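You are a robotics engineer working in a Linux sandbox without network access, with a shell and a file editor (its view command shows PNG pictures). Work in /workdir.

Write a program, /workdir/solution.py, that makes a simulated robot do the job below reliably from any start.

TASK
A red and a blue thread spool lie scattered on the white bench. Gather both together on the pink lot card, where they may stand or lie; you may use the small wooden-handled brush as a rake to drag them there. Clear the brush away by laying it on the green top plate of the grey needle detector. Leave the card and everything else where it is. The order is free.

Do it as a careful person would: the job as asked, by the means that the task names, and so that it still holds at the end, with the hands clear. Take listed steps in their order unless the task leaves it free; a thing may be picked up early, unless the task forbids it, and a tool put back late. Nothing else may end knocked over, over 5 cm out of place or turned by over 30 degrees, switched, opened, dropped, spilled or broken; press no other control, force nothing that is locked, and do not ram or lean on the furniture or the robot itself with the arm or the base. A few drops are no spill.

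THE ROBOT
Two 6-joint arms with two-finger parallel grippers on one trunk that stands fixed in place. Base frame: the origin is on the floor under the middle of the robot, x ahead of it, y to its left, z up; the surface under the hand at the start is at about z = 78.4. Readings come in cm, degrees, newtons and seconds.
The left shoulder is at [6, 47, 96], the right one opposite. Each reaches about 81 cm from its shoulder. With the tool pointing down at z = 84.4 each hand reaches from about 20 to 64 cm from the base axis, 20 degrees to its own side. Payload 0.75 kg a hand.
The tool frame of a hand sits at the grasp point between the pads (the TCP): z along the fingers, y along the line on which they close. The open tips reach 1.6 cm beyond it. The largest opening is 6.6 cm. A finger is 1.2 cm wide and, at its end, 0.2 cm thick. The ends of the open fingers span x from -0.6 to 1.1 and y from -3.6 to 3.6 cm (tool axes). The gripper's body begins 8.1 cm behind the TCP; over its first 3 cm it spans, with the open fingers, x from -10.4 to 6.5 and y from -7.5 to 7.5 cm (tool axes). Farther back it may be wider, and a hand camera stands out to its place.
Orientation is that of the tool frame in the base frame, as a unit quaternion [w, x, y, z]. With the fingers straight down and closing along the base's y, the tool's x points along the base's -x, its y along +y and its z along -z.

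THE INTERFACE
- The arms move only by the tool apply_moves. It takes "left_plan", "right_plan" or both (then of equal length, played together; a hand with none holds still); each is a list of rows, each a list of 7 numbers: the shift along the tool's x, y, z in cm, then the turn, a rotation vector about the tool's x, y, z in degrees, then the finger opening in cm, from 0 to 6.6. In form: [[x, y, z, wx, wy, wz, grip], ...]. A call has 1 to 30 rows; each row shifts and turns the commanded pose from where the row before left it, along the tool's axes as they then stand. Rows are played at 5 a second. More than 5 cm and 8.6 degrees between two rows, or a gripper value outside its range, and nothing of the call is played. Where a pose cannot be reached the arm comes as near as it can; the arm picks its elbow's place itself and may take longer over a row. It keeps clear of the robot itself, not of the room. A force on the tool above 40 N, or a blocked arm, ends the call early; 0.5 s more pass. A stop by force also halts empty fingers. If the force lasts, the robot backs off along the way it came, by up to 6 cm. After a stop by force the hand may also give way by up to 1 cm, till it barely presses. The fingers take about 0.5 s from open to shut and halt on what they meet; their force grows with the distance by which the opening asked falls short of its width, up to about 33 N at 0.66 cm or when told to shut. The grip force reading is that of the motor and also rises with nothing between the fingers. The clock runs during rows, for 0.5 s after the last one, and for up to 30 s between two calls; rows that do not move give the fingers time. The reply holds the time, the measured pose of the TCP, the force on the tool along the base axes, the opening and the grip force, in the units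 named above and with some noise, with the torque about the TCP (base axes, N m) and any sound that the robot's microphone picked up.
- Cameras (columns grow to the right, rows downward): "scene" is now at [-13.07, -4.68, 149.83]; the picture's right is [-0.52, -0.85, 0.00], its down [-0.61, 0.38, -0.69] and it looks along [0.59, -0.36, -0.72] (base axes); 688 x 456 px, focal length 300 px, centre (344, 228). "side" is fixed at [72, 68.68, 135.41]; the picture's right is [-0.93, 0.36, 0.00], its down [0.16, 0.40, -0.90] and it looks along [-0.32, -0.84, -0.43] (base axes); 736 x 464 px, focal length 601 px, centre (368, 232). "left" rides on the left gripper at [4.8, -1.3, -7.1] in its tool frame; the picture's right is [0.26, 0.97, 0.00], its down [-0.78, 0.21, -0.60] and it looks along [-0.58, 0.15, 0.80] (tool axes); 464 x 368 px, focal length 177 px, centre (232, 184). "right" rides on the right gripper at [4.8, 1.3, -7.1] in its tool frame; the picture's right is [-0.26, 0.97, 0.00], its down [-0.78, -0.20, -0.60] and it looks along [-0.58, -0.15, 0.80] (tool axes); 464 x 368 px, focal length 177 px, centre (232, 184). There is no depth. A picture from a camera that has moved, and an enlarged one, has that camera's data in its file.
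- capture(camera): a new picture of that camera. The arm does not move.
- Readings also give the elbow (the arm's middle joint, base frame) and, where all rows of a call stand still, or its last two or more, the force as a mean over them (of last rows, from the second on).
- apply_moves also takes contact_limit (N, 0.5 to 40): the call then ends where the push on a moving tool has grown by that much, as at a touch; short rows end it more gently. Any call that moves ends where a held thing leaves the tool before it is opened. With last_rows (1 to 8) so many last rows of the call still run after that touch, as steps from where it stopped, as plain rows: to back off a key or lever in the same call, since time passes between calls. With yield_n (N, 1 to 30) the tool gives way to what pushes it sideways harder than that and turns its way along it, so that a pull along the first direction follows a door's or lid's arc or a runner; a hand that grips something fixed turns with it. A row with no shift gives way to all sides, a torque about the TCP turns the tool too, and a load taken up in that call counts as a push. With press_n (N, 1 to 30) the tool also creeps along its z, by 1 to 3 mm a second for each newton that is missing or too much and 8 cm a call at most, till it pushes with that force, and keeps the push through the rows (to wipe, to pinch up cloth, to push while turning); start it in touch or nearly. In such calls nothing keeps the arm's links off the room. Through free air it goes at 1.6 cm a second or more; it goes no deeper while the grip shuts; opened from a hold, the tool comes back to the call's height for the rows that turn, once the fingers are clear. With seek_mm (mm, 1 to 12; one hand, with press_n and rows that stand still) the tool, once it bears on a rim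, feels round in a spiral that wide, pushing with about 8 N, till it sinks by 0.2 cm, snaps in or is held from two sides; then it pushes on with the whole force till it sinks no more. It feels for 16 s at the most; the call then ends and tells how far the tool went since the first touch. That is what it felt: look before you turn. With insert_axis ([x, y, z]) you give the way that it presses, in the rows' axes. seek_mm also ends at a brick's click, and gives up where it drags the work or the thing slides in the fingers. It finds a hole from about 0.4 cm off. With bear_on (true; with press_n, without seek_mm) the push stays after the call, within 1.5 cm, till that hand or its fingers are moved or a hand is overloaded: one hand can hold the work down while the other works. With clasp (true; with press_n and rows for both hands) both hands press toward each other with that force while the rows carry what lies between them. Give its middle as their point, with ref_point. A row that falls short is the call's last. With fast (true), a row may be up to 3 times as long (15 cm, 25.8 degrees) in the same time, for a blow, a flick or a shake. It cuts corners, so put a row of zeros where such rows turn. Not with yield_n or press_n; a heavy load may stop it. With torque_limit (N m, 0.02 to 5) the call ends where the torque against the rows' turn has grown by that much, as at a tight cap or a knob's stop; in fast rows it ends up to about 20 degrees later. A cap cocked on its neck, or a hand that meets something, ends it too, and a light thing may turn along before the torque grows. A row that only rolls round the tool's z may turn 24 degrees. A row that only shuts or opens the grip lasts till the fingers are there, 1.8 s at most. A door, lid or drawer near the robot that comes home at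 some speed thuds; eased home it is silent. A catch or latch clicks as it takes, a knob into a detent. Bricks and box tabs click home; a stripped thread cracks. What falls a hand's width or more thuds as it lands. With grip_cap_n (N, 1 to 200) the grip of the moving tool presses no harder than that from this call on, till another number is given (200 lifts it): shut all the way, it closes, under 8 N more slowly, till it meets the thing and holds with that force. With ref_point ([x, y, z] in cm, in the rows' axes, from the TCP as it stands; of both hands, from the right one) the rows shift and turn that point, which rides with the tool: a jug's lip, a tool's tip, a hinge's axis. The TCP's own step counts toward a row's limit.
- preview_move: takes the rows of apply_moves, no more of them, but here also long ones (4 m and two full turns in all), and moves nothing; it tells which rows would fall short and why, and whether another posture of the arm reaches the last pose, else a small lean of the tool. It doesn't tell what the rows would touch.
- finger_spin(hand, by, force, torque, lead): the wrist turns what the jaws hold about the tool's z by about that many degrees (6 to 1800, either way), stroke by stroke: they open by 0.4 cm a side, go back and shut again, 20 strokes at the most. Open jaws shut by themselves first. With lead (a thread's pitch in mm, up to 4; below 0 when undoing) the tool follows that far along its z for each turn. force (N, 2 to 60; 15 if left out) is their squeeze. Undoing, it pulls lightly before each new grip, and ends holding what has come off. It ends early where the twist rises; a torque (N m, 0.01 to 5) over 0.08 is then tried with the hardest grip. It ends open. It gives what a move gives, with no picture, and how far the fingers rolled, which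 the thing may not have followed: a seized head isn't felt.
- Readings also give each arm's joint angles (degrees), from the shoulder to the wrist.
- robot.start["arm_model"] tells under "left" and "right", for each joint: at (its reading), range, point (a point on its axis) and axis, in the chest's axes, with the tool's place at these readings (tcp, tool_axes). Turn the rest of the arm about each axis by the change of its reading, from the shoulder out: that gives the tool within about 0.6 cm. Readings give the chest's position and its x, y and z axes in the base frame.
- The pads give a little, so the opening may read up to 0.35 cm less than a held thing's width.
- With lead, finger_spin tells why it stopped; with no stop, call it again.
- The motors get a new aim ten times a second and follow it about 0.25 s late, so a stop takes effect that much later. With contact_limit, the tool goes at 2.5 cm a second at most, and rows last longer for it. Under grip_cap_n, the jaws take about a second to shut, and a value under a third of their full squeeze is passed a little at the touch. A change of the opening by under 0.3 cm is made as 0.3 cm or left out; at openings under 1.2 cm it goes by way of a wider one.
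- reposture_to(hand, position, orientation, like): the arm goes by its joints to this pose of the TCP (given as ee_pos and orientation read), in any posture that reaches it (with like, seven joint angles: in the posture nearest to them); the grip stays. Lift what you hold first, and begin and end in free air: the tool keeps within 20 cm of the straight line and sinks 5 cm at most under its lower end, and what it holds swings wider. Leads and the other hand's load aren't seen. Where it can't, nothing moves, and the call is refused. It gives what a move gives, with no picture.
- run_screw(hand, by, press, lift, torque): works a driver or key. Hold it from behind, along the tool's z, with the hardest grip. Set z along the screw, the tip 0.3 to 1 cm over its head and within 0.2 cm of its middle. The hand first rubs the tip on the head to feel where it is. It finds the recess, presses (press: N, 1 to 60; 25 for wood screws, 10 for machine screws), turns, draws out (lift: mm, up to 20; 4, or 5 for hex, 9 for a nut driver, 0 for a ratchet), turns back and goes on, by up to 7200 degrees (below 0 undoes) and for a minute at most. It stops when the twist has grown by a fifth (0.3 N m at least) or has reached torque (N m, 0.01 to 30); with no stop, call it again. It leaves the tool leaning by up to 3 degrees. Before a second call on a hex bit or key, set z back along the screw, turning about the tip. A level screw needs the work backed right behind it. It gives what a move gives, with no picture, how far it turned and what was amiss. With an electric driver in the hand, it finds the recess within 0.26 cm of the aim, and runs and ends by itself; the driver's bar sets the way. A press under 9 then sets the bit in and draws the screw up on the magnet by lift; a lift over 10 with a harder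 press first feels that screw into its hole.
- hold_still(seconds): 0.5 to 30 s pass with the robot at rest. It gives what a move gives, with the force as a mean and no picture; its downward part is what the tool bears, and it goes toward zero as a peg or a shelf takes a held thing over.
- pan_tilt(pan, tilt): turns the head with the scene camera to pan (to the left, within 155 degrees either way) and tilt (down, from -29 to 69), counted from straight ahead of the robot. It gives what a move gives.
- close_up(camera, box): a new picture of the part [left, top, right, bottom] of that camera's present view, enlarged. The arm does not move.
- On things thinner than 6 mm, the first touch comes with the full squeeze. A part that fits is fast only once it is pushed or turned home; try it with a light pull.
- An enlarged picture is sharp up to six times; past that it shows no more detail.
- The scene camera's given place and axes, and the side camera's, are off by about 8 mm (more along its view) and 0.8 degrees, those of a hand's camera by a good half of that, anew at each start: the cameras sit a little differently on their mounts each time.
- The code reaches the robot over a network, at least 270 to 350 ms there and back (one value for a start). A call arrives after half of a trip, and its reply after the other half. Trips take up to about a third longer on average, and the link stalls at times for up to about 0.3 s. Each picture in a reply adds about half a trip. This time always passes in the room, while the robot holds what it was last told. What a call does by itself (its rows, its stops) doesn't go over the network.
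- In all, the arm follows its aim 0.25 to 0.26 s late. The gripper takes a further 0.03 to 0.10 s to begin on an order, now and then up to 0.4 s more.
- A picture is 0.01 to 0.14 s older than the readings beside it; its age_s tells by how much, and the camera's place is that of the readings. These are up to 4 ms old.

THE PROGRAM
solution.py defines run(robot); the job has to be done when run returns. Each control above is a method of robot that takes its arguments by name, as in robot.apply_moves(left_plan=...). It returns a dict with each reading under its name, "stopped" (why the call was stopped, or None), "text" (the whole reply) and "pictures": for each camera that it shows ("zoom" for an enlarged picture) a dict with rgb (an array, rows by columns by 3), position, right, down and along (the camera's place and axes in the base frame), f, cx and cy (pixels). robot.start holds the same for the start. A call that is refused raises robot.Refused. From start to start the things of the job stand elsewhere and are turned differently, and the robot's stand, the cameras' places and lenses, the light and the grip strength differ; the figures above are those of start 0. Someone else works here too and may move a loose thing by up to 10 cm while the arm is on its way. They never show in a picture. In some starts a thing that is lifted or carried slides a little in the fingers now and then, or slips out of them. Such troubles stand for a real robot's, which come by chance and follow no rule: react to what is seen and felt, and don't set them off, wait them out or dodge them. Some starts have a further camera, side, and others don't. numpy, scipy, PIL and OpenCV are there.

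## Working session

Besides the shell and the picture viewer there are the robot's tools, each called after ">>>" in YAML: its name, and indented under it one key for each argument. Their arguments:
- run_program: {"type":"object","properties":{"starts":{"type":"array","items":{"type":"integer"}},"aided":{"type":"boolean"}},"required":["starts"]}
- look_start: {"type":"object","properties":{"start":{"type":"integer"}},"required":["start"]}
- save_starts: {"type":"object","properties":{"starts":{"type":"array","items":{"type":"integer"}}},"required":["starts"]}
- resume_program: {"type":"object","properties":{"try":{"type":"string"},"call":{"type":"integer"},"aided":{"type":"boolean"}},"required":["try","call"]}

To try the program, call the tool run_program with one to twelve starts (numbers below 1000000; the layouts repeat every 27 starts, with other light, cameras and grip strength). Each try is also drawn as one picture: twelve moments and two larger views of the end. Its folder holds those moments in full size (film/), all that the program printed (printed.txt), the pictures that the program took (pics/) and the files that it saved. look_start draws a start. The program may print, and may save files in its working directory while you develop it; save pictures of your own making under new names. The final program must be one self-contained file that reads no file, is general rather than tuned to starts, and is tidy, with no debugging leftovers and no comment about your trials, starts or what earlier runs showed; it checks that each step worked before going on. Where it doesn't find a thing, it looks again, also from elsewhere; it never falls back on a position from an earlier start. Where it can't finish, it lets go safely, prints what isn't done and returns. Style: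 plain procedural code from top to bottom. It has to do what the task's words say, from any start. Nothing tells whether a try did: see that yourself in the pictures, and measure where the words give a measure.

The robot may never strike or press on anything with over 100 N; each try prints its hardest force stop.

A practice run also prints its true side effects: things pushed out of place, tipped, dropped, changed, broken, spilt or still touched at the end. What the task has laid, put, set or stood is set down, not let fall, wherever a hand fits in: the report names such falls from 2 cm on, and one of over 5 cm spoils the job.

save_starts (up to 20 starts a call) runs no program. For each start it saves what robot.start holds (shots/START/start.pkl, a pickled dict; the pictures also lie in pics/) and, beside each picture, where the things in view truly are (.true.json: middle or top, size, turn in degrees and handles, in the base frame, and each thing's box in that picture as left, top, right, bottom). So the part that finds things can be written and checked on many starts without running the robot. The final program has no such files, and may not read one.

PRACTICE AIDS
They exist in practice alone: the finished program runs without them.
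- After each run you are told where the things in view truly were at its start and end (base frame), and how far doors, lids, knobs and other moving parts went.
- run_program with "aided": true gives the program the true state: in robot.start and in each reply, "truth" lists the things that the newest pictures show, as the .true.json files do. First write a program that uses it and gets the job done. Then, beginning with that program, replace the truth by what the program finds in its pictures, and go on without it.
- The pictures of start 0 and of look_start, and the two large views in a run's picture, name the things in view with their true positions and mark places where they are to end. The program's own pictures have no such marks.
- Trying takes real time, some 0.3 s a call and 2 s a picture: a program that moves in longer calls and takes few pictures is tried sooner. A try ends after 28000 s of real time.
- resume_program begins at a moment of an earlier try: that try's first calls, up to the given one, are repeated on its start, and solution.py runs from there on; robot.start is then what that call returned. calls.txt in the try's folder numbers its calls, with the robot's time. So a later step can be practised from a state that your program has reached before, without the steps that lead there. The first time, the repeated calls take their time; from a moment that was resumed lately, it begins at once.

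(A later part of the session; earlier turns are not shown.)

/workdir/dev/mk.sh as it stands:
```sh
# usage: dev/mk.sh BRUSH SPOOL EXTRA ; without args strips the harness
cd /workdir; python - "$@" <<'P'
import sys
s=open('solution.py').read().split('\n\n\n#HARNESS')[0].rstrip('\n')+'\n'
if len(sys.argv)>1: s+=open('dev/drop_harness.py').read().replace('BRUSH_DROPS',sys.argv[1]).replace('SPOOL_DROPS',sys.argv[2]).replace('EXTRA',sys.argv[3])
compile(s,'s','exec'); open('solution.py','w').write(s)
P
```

```bash
cd /workdir && bash dev/mk.sh; python dev/rs.py 016 | grep -v "^  \(red\|blue\)" | cut -c1-250
```

```text
016_start7 
  brush>plate r 40,0,180,2.6 c0.8+2.4 !The brush is not where it was seen. 
  brush>plate r 40,0,180,2.6 c0.5+2.6 g3.07 !DROP at -8 SLIP ?brush on its left 0.8  true brush [55.1, -25.5, 79.3] 131.0 84 h1.9 
  brush>plate r 45,0,180,2.6 c0.4+3.0 !The brush is not where it was seen. ?brush on its left 0.9 
  brush>plate r 40,0,180,2.6 c0.4+3.4 g2.7 !DROP at -8 SLIP  true brush [54.8, -25.9, 79.3] 132.0 84 h1.9 
  brush>plate r 50,0,180,2.6 c0.4+2.6 !The brush is not where it was seen. 
  brush>plate r 35,0,180,2.6 c0.4+4.5 g4.09 !The fingers missed the brush. 
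  brush>plate r 40,0,180,2.6 c2.0+3.7 g2.7 !DROP at -9 SLIP  true brush [54.7, -26.0, 79.3] 134.0 84 h1.9 
  brush>plate r 45,0,180,2.6 c2.6+3.0 g2.7 !DROP at -5 SLIP  true brush [59.6, -28.1, 79.4] 90.0 90 h2.0 
  brush>bench r 20,-15,0,-2.4,o3.5 c4.9+8.2 g1.08 car2.6 z0.44 F10.4 
  brush>plate r 45,0,180,2.6 c0.8+3.4 !The brush is not where it was seen. 
  brush>plate r 40,0,180,2.6 c0.7+3.3 g2.7 car2.9 z1.07 F12.3 DONE
016_start12 
  brush>plate r 45,0,180,2.6 c0.4+2.8 g3.07 !DROP at -5 !stop: stopped in row 10 (right hand): the held thing left the tool; th SLIP  true brush [53.8, -29.5, 78.4] 147.0 0 h0.2 
  brush>plate r 45,0,180,2.6 c0.4+2.2 g3.07 !DROP at -10 SLIP  true brush [51.1, -33.3, 78.4] 114.0 0 h0.2 
  brush>plate r 45,0,180,2.6 c0.4+2.1 g3.07 !DROP at -4 SLIP ?brush on its right 0.9  true brush [58.9, -33.8, 78.6] 88.0 84 h0.4 
  brush>bench r 20,-15,180,2.2,o4.5 c5.7+6.9 !look None tcp [ 56.9  -30.62  82.73] !The brush is not where it was seen. 
  brush>bench r 20,-15,180,6.0,o4.5 c3.9+7.0 !look None tcp [ 55.03 -25.07  88.27] !The brush is not where it was seen. 
  brush>bench r 0,-15,180,2.2,o4.5 c6.8+6.9 !look None tcp [ 55.53 -29.7   88.45] !The brush is not where it was seen. 
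  brush>bench r 20,-15,180,2.2,o4.5 c7.2+7.3 !look None tcp [ 56.95 -30.61  83.01] !The brush is not where it was seen. 
  brush>bench r 0,-15,0,2.2,o4.5 c6.7+7.0 !stop: stopped in row 9 (right hand): the force on the tool passed its  !The way to the brush is not clear. 
  brush>bench r 0,-15,180,6.0,o4.5 c4.8+7.0 !look None tcp [ 55.46 -24.13  88.35] !The brush is not where it was seen. 
  brush>bench r 20,-15,0,2.2,o4.5 c7.1+7.3 !look None tcp [ 57.3  -32.28  85.24] !The brush is not where it was seen. 
  brush>bench r 35,-15,180,2.2,o4.5 c6.9+7.3 !The brush is not where it was seen. 
  brush>bench r 0,-15,0,6.0,o4.5 c4.9+7.3 !The brush is not where it was seen. 
  brush>bench r 20,-15,180,6.0,o4.5 c5.3+7.2 !The brush is not where it was seen. 
  brush>bench r 0,-15,180,2.2,o4.5 c8.3+7.1 !stop: stopped in row 8 (right hand): the force on the tool passed its  !The way to the brush is not clear. 
  brush>bench r 20,-15,0,2.2,o4.5 c8.9+7.2 !stop: stopped in row 2 (right hand): the force on the tool passed its  !stop: stopped in row 2 (right hand): the force on the tool passed its  g2.69 car1.9 z0.24 F11.2 
  brush>plate r 45,0,180,2.6 c0.4+2.5 !look None tcp [ 42.74 -16.09  84.31] !The brush is not where it was seen. 
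  brush>plate r 40,0,180,2.6 c0.4+2.5 !The brush is not where it was seen. 
  brush>plate r 35,0,180,2.6 c0.4+3.3 g2.69 !DROP at -8 SLIP ?brush on its left 0.9  true brush [57.6, -26.0, 78.6] 88.0 84 h0.4 
  brush>bench r 20,-15,180,2.2,o4.5 c2.1+7.1 g2.96 car1. z-0.65 F10.2 
  brush>plate r 50,0,180,2.6 c0.5+1.8 g3.07 !stop: stopped in row 6 (right hand): the held thing left the tool; the car-2.5 SLIP  true brush [50.2, -22.4, 78.4] -155.0 0 h0.2 
  brush>plate r 45,0,180,2.6 c1.7+2.7 g3.1 car2.9 z-0.39 F7.2 DONE
016_start16 
  brush>plate l 45,0,180,2.6 c0.4+1.9 g3.06 !DROP at -8 SLIP ?brush on its left 0.9  true brush [51.5, 23.0, 78.7] 98.0 90 h0.8 
  brush>plate l 40,0,180,2.6 c0.4+2.4 !look None tcp [48.76 31.76 87.11] !The brush is not where it was seen. 
  brush>plate l 45,0,180,2.6 c0.4+2.4 !look None tcp [48.39 32.44 86.15] !The brush is not where it was seen. 
  brush>plate l 35,0,180,2.6 c0.4+3.0 !The brush is not where it was seen. 
  brush>plate l 50,0,180,2.6 c0.4+2.5 !look None tcp [49.4  29.62 82.74] !The brush is not where it was seen. 
  brush>plate l 40,0,180,2.6 c1.9+2.4 !look None tcp [48.26 30.35 85.84] !The brush is not where it was seen. 
  brush>plate l 45,0,180,2.6 c1.9+2.4 !look None tcp [48.08 30.95 85.37] !The brush is not where it was seen. 
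  brush>plate l 35,0,180,2.6 c1.9+2.7 !look None tcp [48.47 29.71 86.61] !The brush is not where it was seen. 
  brush>plate l 50,0,180,2.6 c1.9+2.4 !look None tcp [47.96 31.58 84.57] !The brush is not where it was seen. 
  brush>plate l 40,0,180,2.6 c3.4+2.4 !look None tcp [48.26 30.41 86.  ] !The brush is not where it was seen. 
  brush>plate l 45,0,180,2.6 c3.4+2.4 !look None tcp [48.09 31.08 85.32] !The brush is not where it was seen. 
  brush>plate l 35,0,180,2.6 c3.4+2.7 !look None tcp [48.57 29.62 86.76] !The brush is not where it was seen. 
  brush>bench l 20,0,180,2.6 c0.3+6.4 g5.57 !The fingers missed the brush. 
  brush>bench l 0,0,180,2.6 c0.2+6.4 !stop: stopped in row 2 (left hand): the force on the tool passed its l g2.69 car1.8 z0.53 F6.7 ?brush on its left 0.8 
  brush>bench l 0,0,180,2.6 c0.1+6.6 g2.69 car1.5 z-0.08 F9.6 
  brush>bench l 0,0,180,2.6 c0.1+6.6 g2.69 car0.6 z-0.07 F12.2 
  brush>bench l 0,0,180,2.6 c0.1+6.6 g2.69 car0.8 z2.54 F18.1 
  brush>bench l 0,0,180,2.6 c0.1+6.6 g2.69 car0.8 z1.83 F10.1 
  brush>bench l 0,0,180,2.6 c0.1+6.6 g2.69 car0.5 z0.23 F9.2 
  brush>bench l 0,0,180,2.6 c0.1+6.6 g2.69 car0.8 z0.31 F9.9 
  brush>bench l 0,0,180,2.6 c0.1+6.6 g2.69 car0.8 z0.39 F9.0 
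  brush>bench l 0,0,180,2.6 c0.1+6.6 g2.69 car0.9 z0.34 F11.5 
  brush>bench l 0,0,180,2.6 c0.1+6.6 g2.69 car0.8 z0.61 F17.2 
  brush>bench l 0,0,180,2.6 c0.1+6.6 g2.69 car0.8 z0.46 F13.7 
  brush>bench l 0,0,180,2.6 c0.1+6.6 g2.69 car0.8 z2.25 F12.5 
  brush>bench l 0,0,180,2.6 c0.1+6.6 !stop: stopped in row 2 (left hand): the force on the tool passed its l g2.69 car2. z3.67 F4.6 
  brush>bench l 0,0,180,2.6 c0.1+6.6 g2.69 car0.7 z0.23 F12.4 
  brush>bench l 0,0,180,2.6 c0.1+6.6 g2.69 car0.8 z0.28 F10.2 !Not done: the brush is not seen on the plate.
016_start21 
  brush>plate r 45,0,180,2.6 c0.5+2.8 g3.09 !DROP at -2 SLIP  true brush [99.7, -96.2, 0.9] 134.0 84 h-76.4 
016_start22 
  brush>plate r 20,0,180,2.6 c0.0+4.0 g3.04 !DROP at -3 SLIP ?brush on its back 1.0  true brush [61.1, -54.1, 78.9] -127.0 180 h1.1 
016_start118 !mount None !mount None 
  brush>plate l 45,0,180,2.6 c0.4+2.5 g3.09 !DROP at -7 SLIP  true brush [53.7, 26.5, 79.6] 52.0 0 h1.8 
  brush>bench l 0,0,180,2.6 c0.4+7.9 g2.94 car0.7 z0.17 F5.4 
  brush>plate l 45,0,180,2.6 c0.4+3.5 g3.08 !DROP at 0 SLIP ?brush on its back 0.9  true brush [62.7, 31.2, 79.9] 106.0 178 h2.1 
  brush>plate l 45,0,180,2.6 c6.6+4.2 g3.09 !DROP at -6 SLIP  true brush [62.7, 31.6, 79.9] 110.0 178 h2.1 
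  brush>plate l 40,0,180,2.6 c6.0+5.1 g3.09 !DROP at -6 SLIP  true brush [63.4, 32.6, 80.0] 104.0 178 h2.2 
  brush>bench l 20,0,180,6.0,o4.9 c6.5+8.4 g3.11 car1.3 z-0.74 F14.0 
  brush>plate l 40,0,180,2.6 c0.3+5.0 g3.09 car2.8 z0.62 F12.5 
```

```bash
cd /workdir && wc -l solution.py && sed -n 1,420p solution.py
```

```text
1102 solution.py
"""Gather two thread spools on the lot card and lay the brush on the needle detector.

The program goes in rounds. In each, it parks the arms, surveys the bench with the head
camera, and moves one thing that is not yet in its place. The hand camera, calibrated on
the fingertips, guides each grasp and each setting down. It ends when a survey shows
everything in place. Lengths are in cm, angles in degrees.
"""
from itertools import product

import cv2
import numpy as np
from scipy import ndimage
from scipy.optimize import least_squares
from scipy.spatial.transform import Rotation

UP = np.array([0.0, 0.0, 1.0])
MAX_ROUNDS = 16

# The robot.
HANDS = ("left", "right")
SIDE = {"left": 1, "right": -1}
SHOULDER = {"left": np.array([6.0, 47.0, 96.0]), "right": np.array([6.0, -47.0, 96.0])}
UPPER_ARM, FOREARM, WRIST_TO_TCP, ELBOW_CRANK = 30.59, 30.0, 19.97, 11.3
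DECK_FRONT, DECK_TOP = 19.0, 83.5
OPEN = 6.6
SAG_PER_CM = 0.06
CARRY_HEIGHT = 1.8
PARKS = ((30.0, 43.0, 118.0), (20.0, 24.0, 116.0))

# The things. Each way of resting has a turn of the thing's own axes and a height of its middle.
ROUGH_BENCH_Z = 78.0
JOBS = ("brush", "red spool", "blue spool")
KIND = {"brush": "brush", "red spool": "spool", "blue spool": "spool", "card": "card", "plate": "plate"}
COLOUR = {"brush": "wood", "red spool": "red", "blue spool": "blue", "card": "pink", "plate": "green"}
GOAL = {"brush": "plate", "red spool": "card", "blue spool": "card"}
HALF = {"spool": np.array([1.4, 1.4, 2.15]), "brush": np.array([8.0, 1.6, 1.4]),
        "card": np.array([6.35, 3.8, 0.0]), "plate": np.array([20.0, 10.0, 0.0])}
RESTS = {"spool": {"upright": ((0, 0, 0), 2.15), "lying": ((0, 90, 0), 1.4)},
         "brush": {"upright": ((0, 0, 0), 1.4), "on its back": ((180, 0, 0), 1.4),
                   "on its left": ((-90, 0, 0), 1.6), "on its right": ((90, 0, 0), 1.6)},
         "card": {"upright": ((0, 0, 0), 0.0)},
         "plate": {"upright": ((0, 0, 0), 0.0)}}
BLOB_AREA = {"spool": (0.4, 14.0), "brush": (5.0, 75.0), "card": (5.0, 130.0), "plate": (40.0, 900.0)}
SURE = {"spool": 0.8, "brush": 0.85, "card": 0.7, "plate": 0.8}
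DETECTOR_HALF, DETECTOR_HEIGHT = np.array([21.0, 12.8]), 8.1
# The card's lines of print, each as left, right, bottom and top from the card's middle.
CARD_PRINT = ((-5.45, 1.1, 2.2, 3.1), (-5.7, 5.7, 1.5, 1.65), (-5.45, -0.6, -0.05, 0.95),
              (-5.45, -0.6, -1.45, -0.5), (-5.45, -0.6, -2.85, -1.95))

# The map of the bench, in cells of 1 cm, and the headings that plans choose from.
MAP_CORNER, MAP_SHAPE = np.array([0.0, -105.0]), (106, 216, 32)
HEADINGS = np.arange(-180.0, 180.0, 10.0)
STOPOVER_COST = 3.0


def dbg(*a):  #DBG
    with open("log.txt", "a") as f:  #DBG
        f.write(" ".join(str(x) for x in a).replace("np.float64", "").replace("array", "") + "\n")  #DBG
np.set_printoptions(suppress=True, linewidth=200)  #DBG
if __name__ == "solution": dbg = print  #DBG
else: print = dbg  #DBG
def keep(picture, *rest):  #DBG
    import pickle  #DBG
    with open("looks.pkl", "ab") as f:  #DBG
        pickle.dump(({k: v for k, v in picture.items() if k not in ("rgb", "masks", "value")}, int(picture["rgb"].sum()), *rest), f)  #DBG
def tru(world, name, near):  #DBG
    c = [t for t in world["reading"].get("truth", []) if t["name"] == {"brush": "suede brush"}.get(name, "thread spool") and "centre" in t]  #DBG
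    return min(c, key=lambda t: np.linalg.norm(t["centre"] - near)) if c else None  #DBG
# ---------------------------------------------------------------- geometry

def turned(rotation_vector):
    return Rotation.from_rotvec(np.asarray(rotation_vector, float), degrees=True).as_matrix()


def direction(heading):
    angle = np.radians(heading)
    return np.stack([np.cos(angle), np.sin(angle), 0 * angle], -1)


def heading_of(vector):
    return np.degrees(np.arctan2(vector[..., 1], vector[..., 0]))


def wrapped(angle):
    return (angle + 180.0) % 360.0 - 180.0


def lattice(*axes):
    return np.stack(np.meshgrid(*axes, indexing="ij"), -1).reshape(-1, len(axes)).astype(float)


def tool_axes(yaw, lean):
    """The tool points down, swung up by lean toward the heading yaw; the fingers close level."""
    ahead, across = direction(yaw), direction(yaw + 90.0)
    sin, cos = np.sin(np.radians(lean)), np.cos(np.radians(lean))
    return np.stack([-cos * ahead - sin * UP, across, sin * ahead - cos * UP], -1)


def thing_axes(thing):
    return turned(thing["heading"] * UP) @ turned(RESTS[thing["kind"]][thing["rest"]][0])


def rest_height(thing):
    return RESTS[thing["kind"]][thing["rest"]][1]


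def is_round(thing):
    return thing["kind"] == "spool" and thing["rest"] == "upright"


def body_points(thing):
    """Points on a spool or the brush, from its middle, as it rests at heading 0."""
    if thing["kind"] == "spool":
        points = np.vstack([1.4 * direction(np.arange(0, 360, 45)) + z * UP for z in (-2.15, 0, 2.15)])
    else:
        points = np.vstack([lattice((0.6, 4, 7.8), (-1.5, 1.5), (-1.4, 1.4)),
                            lattice((-8, -4), (-1, 1), (0.2, 1.4))])
    return points @ turned(RESTS[thing["kind"]][thing["rest"]][0]).T


def placed_points(thing):
    return thing["at"] + body_points(thing) @ turned(thing["heading"] * UP).T


def inset(points, sheet, half=None):
    """How far points lie inside the outline of the card or plate, seen from above."""
    half = HALF[sheet["kind"]][:2] if half is None else half
    local = (points - sheet["at"]) @ turned(sheet["heading"] * UP)
    return (half - np.abs(local[..., :2])).min(-1)


def box_distance(a, b):
    return np.hypot(np.maximum(a, 0), np.maximum(b, 0)) + np.minimum(np.maximum(a, b), 0)


def part_distances(kind, points):
    """Signed distances, in the thing's own axes, to its wood and to its thread or bristles."""
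    x, y, z = np.moveaxis(points, -1, 0)
    if kind == "spool":
        radius = np.hypot(x, y)
        return (box_distance(radius - 1.4, np.abs(np.abs(z) - 1.95) - 0.18),
                box_distance(radius - 1.24, np.abs(z) - 1.8))
    half_width = np.interp(x, [-8, -1.3, 0.6], [1.0, 0.85, 1.6])
    corner = np.where(x > 0, 1.3, 0.4)
    outline = box_distance(np.abs(x) - 8 + corner, np.abs(y) - half_width + corner) - corner
    tufts = box_distance(np.abs(x - 4.2) - 3.2, np.abs(y) - 1.3)
    return (box_distance(outline + 0.35, np.abs(z - 0.8) - 0.25) - 0.35,
            box_distance(tufts, np.abs(z + 0.6) - 0.8))


def joint_angles(hand, position, axes):
    """Joint readings for TCP poses (elbow up), and the wrist's place from the shoulder."""
    wrist = position - WRIST_TO_TCP * axes[..., 2] - SHOULDER[hand]
    span = np.clip(np.linalg.norm(wrist, axis=-1), 1.0, UPPER_ARM + FOREARM - 0.01)
    waist = heading_of(wrist)
    slope = np.arctan2(np.hypot(wrist[..., 0], wrist[..., 1]), wrist[..., 2])
    upper = np.degrees(slope - np.arccos((UPPER_ARM**2 + span**2 - FOREARM**2) / (2 * UPPER_ARM * span)))
    fore = np.degrees(slope + np.arccos((FOREARM**2 + span**2 - UPPER_ARM**2) / (2 * FOREARM * span)))
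    rest = np.swapaxes(tool_axes(waist, 180.0 - np.asarray(fore)[..., None]), -1, -2) @ axes
    roll = np.degrees(np.arctan2(rest[..., 1, 2], rest[..., 0, 2]))
    bend = np.degrees(np.arccos(np.clip(rest[..., 2, 2], -1, 1)))
    spin = np.degrees(np.arctan2(rest[..., 2, 1], -rest[..., 2, 0]))
    mirror = -SIDE[hand]
    angles = [mirror * waist, upper - ELBOW_CRANK, 0 * waist, fore - upper + ELBOW_CRANK,
              mirror * roll, bend, mirror * spin]
    return np.stack(angles, -1), wrist


# ---------------------------------------------------------------- pictures

def project(picture, points):
    offset = points - picture["position"]
    depth = np.maximum(offset @ picture["along"], 0.1)
    return np.stack([picture["cx"] - 0.5 + picture["f"] * (offset @ picture["right"]) / depth,
                     picture["cy"] - 0.5 + picture["f"] * (offset @ picture["down"]) / depth], -1)


def rays(picture, pixels):
    u, v = np.moveaxis(np.asarray(pixels, float) + 0.5, -1, 0)
    ray = (picture["f"] * picture["along"] + np.multiply.outer(u - picture["cx"], picture["right"])
           + np.multiply.outer(v - picture["cy"], picture["down"]))
    return ray / np.linalg.norm(ray, axis=-1, keepdims=True)


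def on_level(picture, pixels, z):
    ray = rays(picture, pixels)
    return picture["position"] + ray * (z - picture["position"][2]) / np.minimum(ray[..., 2:], -0.01)


def sample(image, pixels, outside=0):
    return ndimage.map_coordinates(image.astype(np.float32), [pixels[..., 1], pixels[..., 0]],
                                   order=1, cval=outside)


def morph(mask, operation, size):
    kernel = cv2.getStructuringElement(cv2.MORPH_ELLIPSE, (size, size))
    return cv2.morphologyEx(mask.astype(np.uint8), operation, kernel) > 0


def pixels_of(mask, most=10**9):
    pixels = np.argwhere(mask)[:, ::-1]
    return pixels[np.linspace(0, len(pixels) - 1, min(len(pixels), most)).astype(int)]


def hull_mask(shape, pixels):
    hull = cv2.convexHull(np.round(pixels).astype(np.int32))
    return cv2.fillConvexPoly(np.zeros(shape, np.uint8), hull, 1) > 0


def box_mask(picture, thing, slack):
    """The part of the picture that a box round the thing covers."""
    box = lattice(*[(-h - slack, h + slack) for h in HALF[thing["kind"]]])
    return hull_mask(picture["value"].shape, project(picture, thing["at"] + box @ thing_axes(thing).T))


def with_masks(picture):
    """The picture with a mask for each colour, judged against the bench's white."""
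    rgb = cv2.GaussianBlur(picture["rgb"].astype(np.float32), (0, 0), 0.8)
    least = rgb.min(2)
    low, high = np.percentile(least, [88, 98])
    white = np.median(rgb[(least >= low) & (least <= high)], 0) + 0.01
    hue, saturation, value = np.moveaxis(cv2.cvtColor(rgb / white, cv2.COLOR_RGB2HSV), -1, 0)

    def band(first, last, palest, deepest, darkest):
        return (((hue - first) % 360 <= (last - first) % 360) & (saturation > palest)
                & (saturation < deepest) & (value > darkest))

    masks = {"red": band(340, 12, 0.38, 1.1, 0.15), "blue": band(213, 240, 0.3, 1.1, 0.15),
             "wood": band(12, 46, 0.23, 0.8, 0.25) & ~band(12, 30, 0.6, 1.1, 0.75),
             "pink": band(315, 8, 0.065, 0.3, 0.55), "yellow": band(48, 70, 0.35, 1.1, 0.45),
             "green": band(145, 188, 0.15, 0.6, 0.22), "floor": band(190, 213, 0.35, 1.1, 0.2),
             "pale": (saturation < 0.21) & (value > 0.45), "dark": value < 0.35,
             "bristles": morph(value < 0.5, cv2.MORPH_CLOSE, 7)}
    strokes = cv2.morphologyEx(value, cv2.MORPH_BLACKHAT, np.ones((9, 9))) > 0.08
    masks["print"] = morph(strokes & morph(masks["pale"], cv2.MORPH_ERODE, 7), cv2.MORPH_CLOSE, 5)
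    return dict(picture, masks=masks, value=value)


def hand_pose(world, hand):
    w, x, y, z = world["reading"][hand + "_orientation"]
    return np.array(world["reading"][hand + "_ee_pos"]), Rotation.from_quat([x, y, z, w]).as_matrix()


def take_picture(robot, world, camera, at=None, radius=None):
    """A camera's whole view, or a close-up that holds a ball of this radius round a point."""
    position, axes = hand_pose(world, camera) if camera in HANDS else (np.zeros(3), np.eye(3))
    if at is None:
        picture = robot.capture(camera=camera)["pictures"][camera]
        mount = {key: axes.T @ picture[key] for key in ("right", "down", "along")}
        world["mount"][camera] = dict(picture, position=axes.T @ (picture["position"] - position), **mount)
    else:
        mount = world["mount"][camera]
        size = np.array(mount["rgb"].shape[1::-1])
        ball = np.vstack([np.eye(3), -np.eye(3), lattice(*[(-0.58, 0.58)] * 3)])
        pixels = project(mount, (at + radius * ball - position) @ axes).clip(0, size)
        half = size / 2 * np.clip((np.ptp(pixels, axis=0) / size).max(), 1 / 6, 0.98)
        middle = np.clip((pixels.min(0) + pixels.max(0)) / 2, half, size - half)
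        box = [int(v) for v in (*(middle - half), *(middle + half))]
        picture = robot.close_up(camera=camera, box=box)["pictures"]["zoom"]
    mount_error = world["mount_error"].get(camera, np.zeros(3))
    return with_masks(dict(picture, position=picture["position"] + axes @ mount_error))


def find_mount_error(picture, position, axes, gap):
    """The shift of a hand camera (tool axes) that lays the fingertips' edges on their image."""
    grey = cv2.GaussianBlur(np.minimum(picture["value"], 0.8), (0, 0), 1.0)
    points, normals = [], []
    for side in (1, -1):
        inner = gap / 2 + 0.03
        edges = np.array([[(1.04, inner + 0.74, -0.4), (0.52, inner + 0.15, 1.6)],
                          [(0.52, inner, 1.6), (-0.52, inner, 1.6)],
                          [(-0.52, inner, 1.6), (-0.78, inner, -0.4)]]) * (1, side, 1)
        for ends in position + edges @ axes.T:
            du, dv = np.diff(project(picture, ends), axis=0)[0]
            points += list(np.linspace(ends[0], ends[1], 10)[1:-1])
            normals += [side * np.array([-dv, du]) / np.hypot(du, dv)] * 8
    points, normals = np.array(points), 1.5 * np.array(normals)
    error = np.zeros(3)
    for reach, count in ((1.8, 25), (0.2, 11)):
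        trials = error + lattice(*[np.linspace(-reach, reach, count)] * 3)
        pixels = project(picture, points - (trials @ axes.T)[:, None])
        contrast = sample(grey, pixels + normals) - sample(grey, pixels - normals)
        best = contrast.sum(1).argmax()
        error = trials[best]
    return error if contrast[best].reshape(6, 8).mean(1).min() > 0.08 else None


# ---------------------------------------------------------------- finding things

def support_z(world, point):
    plate = world["things"].get("plate")
    on_detector = plate is not None and inset(point, plate, DETECTOR_HALF) > 0
    return world["bench_z"] + DETECTOR_HEIGHT * on_detector


def blobs(world, picture, name, colour, z=None):
    """Patches of this colour and the thing's size: where each would be, and its mask; likeliest first."""
    kind = KIND[name]
    mask = picture["masks"][colour]
    if kind in ("card", "plate"):
        mask = morph(morph(mask, cv2.MORPH_OPEN, 3), cv2.MORPH_CLOSE, 9)
    count, labels, stats, centres = cv2.connectedComponentsWithStats(mask.astype(np.uint8))
    ground, found = picture["masks"]["pale"] | picture["masks"]["green"], []
    for label in 1 + np.flatnonzero(stats[1:, 4] >= 6):
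        if z is None:
            height = RESTS[kind]["upright"][1]
            at = on_level(picture, centres[label], world["bench_z"] + DETECTOR_HEIGHT + height)
            if kind != "plate":
                at = on_level(picture, centres[label], support_z(world, at) + height)
        else:
            at = on_level(picture, centres[label], z)
        offset = at - picture["position"]
        area = stats[label, 4] * abs(offset @ picture["along"])**3 / np.linalg.norm(offset) / picture["f"]**2
        reach = min(np.linalg.norm(at - SHOULDER[hand]) for hand in HANDS)
        if BLOB_AREA[kind][0] < area < BLOB_AREA[kind][1] and at[0] > 10 and reach < 78 + HALF[kind][0]:
            blob = labels == label
            rim = morph(blob, cv2.MORPH_DILATE, 9) & ~blob
            found.append((area * ground[rim].mean() * picture["value"][blob].mean()**3, at, blob))
    return [(at, blob) for _, at, blob in sorted(found, key=lambda entry: -entry[0])]


def silhouette(picture, name, at, blob):
    """The whole thing round a patch of its colour, and its edge against the background."""
    masks, kind = picture["masks"], KIND[name]
    scale = picture["f"] / abs((at - picture["position"]) @ picture["along"])
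    if kind in ("card", "plate"):
        region = hull_mask(blob.shape, pixels_of(blob))
        edge_zone = morph(blob, cv2.MORPH_DILATE, 5)
        behind = morph(masks["pale"] & ~masks[COLOUR[name]] & ~region, cv2.MORPH_OPEN, 3)
    else:
        region = morph(masks["wood"] | masks[COLOUR[name]], cv2.MORPH_CLOSE, 2 * int(0.15 * scale) + 3)
        region = morph(region, cv2.MORPH_OPEN, 2 * int(min(0.2 * scale, 7)) + 1)
        if kind == "spool":
            region &= hull_mask(blob.shape, project(picture, at + lattice(*[(-2.4, 2.4)] * 3)))
        labels = ndimage.label(region)[0]
        region = np.isin(labels, np.unique(labels[blob & region]))
        edge_zone = True
        behind = morph((masks["pale"] | masks["green"] | masks["floor"]) & ~region, cv2.MORPH_OPEN, 3)
    edge = morph(region, cv2.MORPH_GRADIENT, 3) & edge_zone & morph(behind, cv2.MORPH_DILATE, 5)
    return region, pixels_of(edge, 160)


def ray_misses(kind, eye, ray):
    """By how much rays from the eye (in the thing's own axes) pass outside the thing's outline."""
    if kind in ("card", "plate"):
        steep = np.maximum(-ray[:, 2], 0.02)
        hits = eye + ray * (eye[2] / steep)[:, None]
        return (np.abs(hits[:, :2]) - HALF[kind][:2]).max(1) * steep
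    depth, reach = -ray @ eye, np.linalg.norm(HALF[kind])
    for count in (21, 9):
        depths = depth[:, None] + np.linspace(-reach, reach, count)
        wood, other = part_distances(kind, eye + ray[:, None] * depths[..., None])
        distance = np.minimum(wood, other) if kind == "spool" else wood
        depth, reach = depths[np.arange(len(ray)), distance.argmin(1)], 1.6 * reach / count
    return distance.min(1)


def likeness(picture, name, region, at, axes):
    """The share of the thing's face, at this pose, that shows the colour it should."""
    masks, kind = picture["masks"], KIND[name]
    size = np.array(region.shape[::-1])
    corners = project(picture, at + lattice(*[(-h, h) for h in HALF[kind]]) @ axes.T).clip(0, size - 1)
    pixels = lattice(*np.linspace(corners.min(0), corners.max(0), 45).T).astype(int)
    eye, ray, index = (picture["position"] - at) @ axes, rays(picture, pixels) @ axes, tuple(pixels.T[::-1])
    if kind in ("card", "plate"):
        right = region[index]
        counted = (ray_misses(kind, eye, ray) < -0.03) & (right | masks["pale"][index])
    else:
        depths = (-ray @ eye)[:, None] + np.linalg.norm(HALF[kind]) * np.linspace(-1, 1, 80)
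        wood, other = part_distances(kind, eye + ray[:, None] * depths[..., None])
        first = np.arange(len(ray)), (np.minimum(wood, other) < 0.03).argmax(1)
        other_colour = masks["bristles" if kind == "brush" else COLOUR[name]]
        right = np.where(wood[first] < other[first], masks["wood"][index], other_colour[index])
        counted = np.minimum(wood, other).min(1) < -0.03
        if kind == "spool":
            counted &= right | ~masks["dark"][index]
    return np.sum(right & counted) / max(counted.sum(), 30)


def fit_pose(picture, name, region, edge, guess):
    """Move the thing's model from a guess until its outline lies on the edge; give it a score."""
    kind, start_axes, ray = KIND[name], thing_axes(guess), rays(picture, edge)
    noise = 0.04 + 0.8 * np.linalg.norm(guess["at"] - picture["position"]) / picture["f"]
    leeway = np.array([3.0, 3.0, 1.0, 2.0, 2.0, 20.0]) / 3

    def misses(change):
        axes = turned(change[3:]) @ start_axes
        return ray_misses(kind, (picture["position"] - guess["at"] - change[:3]) @ axes, ray @ axes) / noise

    def residuals(change, softness):
        miss = misses(change) / softness
        return np.concatenate([np.sign(miss) * np.sqrt(np.log1p(miss**2)), change / leeway])

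    change = np.full(6, 0.01)
    for softness in (8.0, 1.0):
        change = least_squares(residuals, change, args=(softness,), x_scale=leeway, ftol=1e-4, max_nfev=30).x
    at, axes = guess["at"] + change[:3], turned(change[3:]) @ start_axes
    miss = np.abs(misses(change))
    own_edge = miss < (0.7 / noise if kind == "spool" else np.inf)
    score = np.sqrt(np.sum(miss < 2) / max(own_edge.sum(), 30)) * likeness(picture, name, region, at, axes)
    return dict(guess, at=at, heading=wrapped(guess["heading"] + change[5]), score=score)


def guesses(picture, name, at, region):
    """The ways in which the thing may rest so as to fill this region."""
    kind = KIND[name]
    level = at[2] + 0.8 * (kind == "brush")
    spread = on_level(picture, pixels_of(region, 3000), level)
    middle, (length, width), heading = cv2.minAreaRect(spread[:, :2].astype(np.float32))
    heading, excess = heading + 90 * (width > length), max(length, width) - 2 * HALF[kind][0]
    for rest, (_, height) in RESTS[kind].items():
        turns = {"spool": (0,) if rest == "upright" else (0, 45, 90, 135), "brush": (0, 180)}.get(kind, (0, 90))
        z = at[2] - RESTS[kind]["upright"][1] + height
        place = on_level(picture, project(picture, np.array([*middle, level])), z + level - at[2]) - (level - at[2]) * UP
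        for slide in (0, excess / 2, -excess / 2) if kind == "brush" and abs(excess) > 1.5 else (0,):
            for turn in turns:
                yield {"kind": kind, "rest": rest, "at": place + slide * direction(heading), "heading": heading + turn}


def recognise(picture, name, at, blob, expected=None):
```

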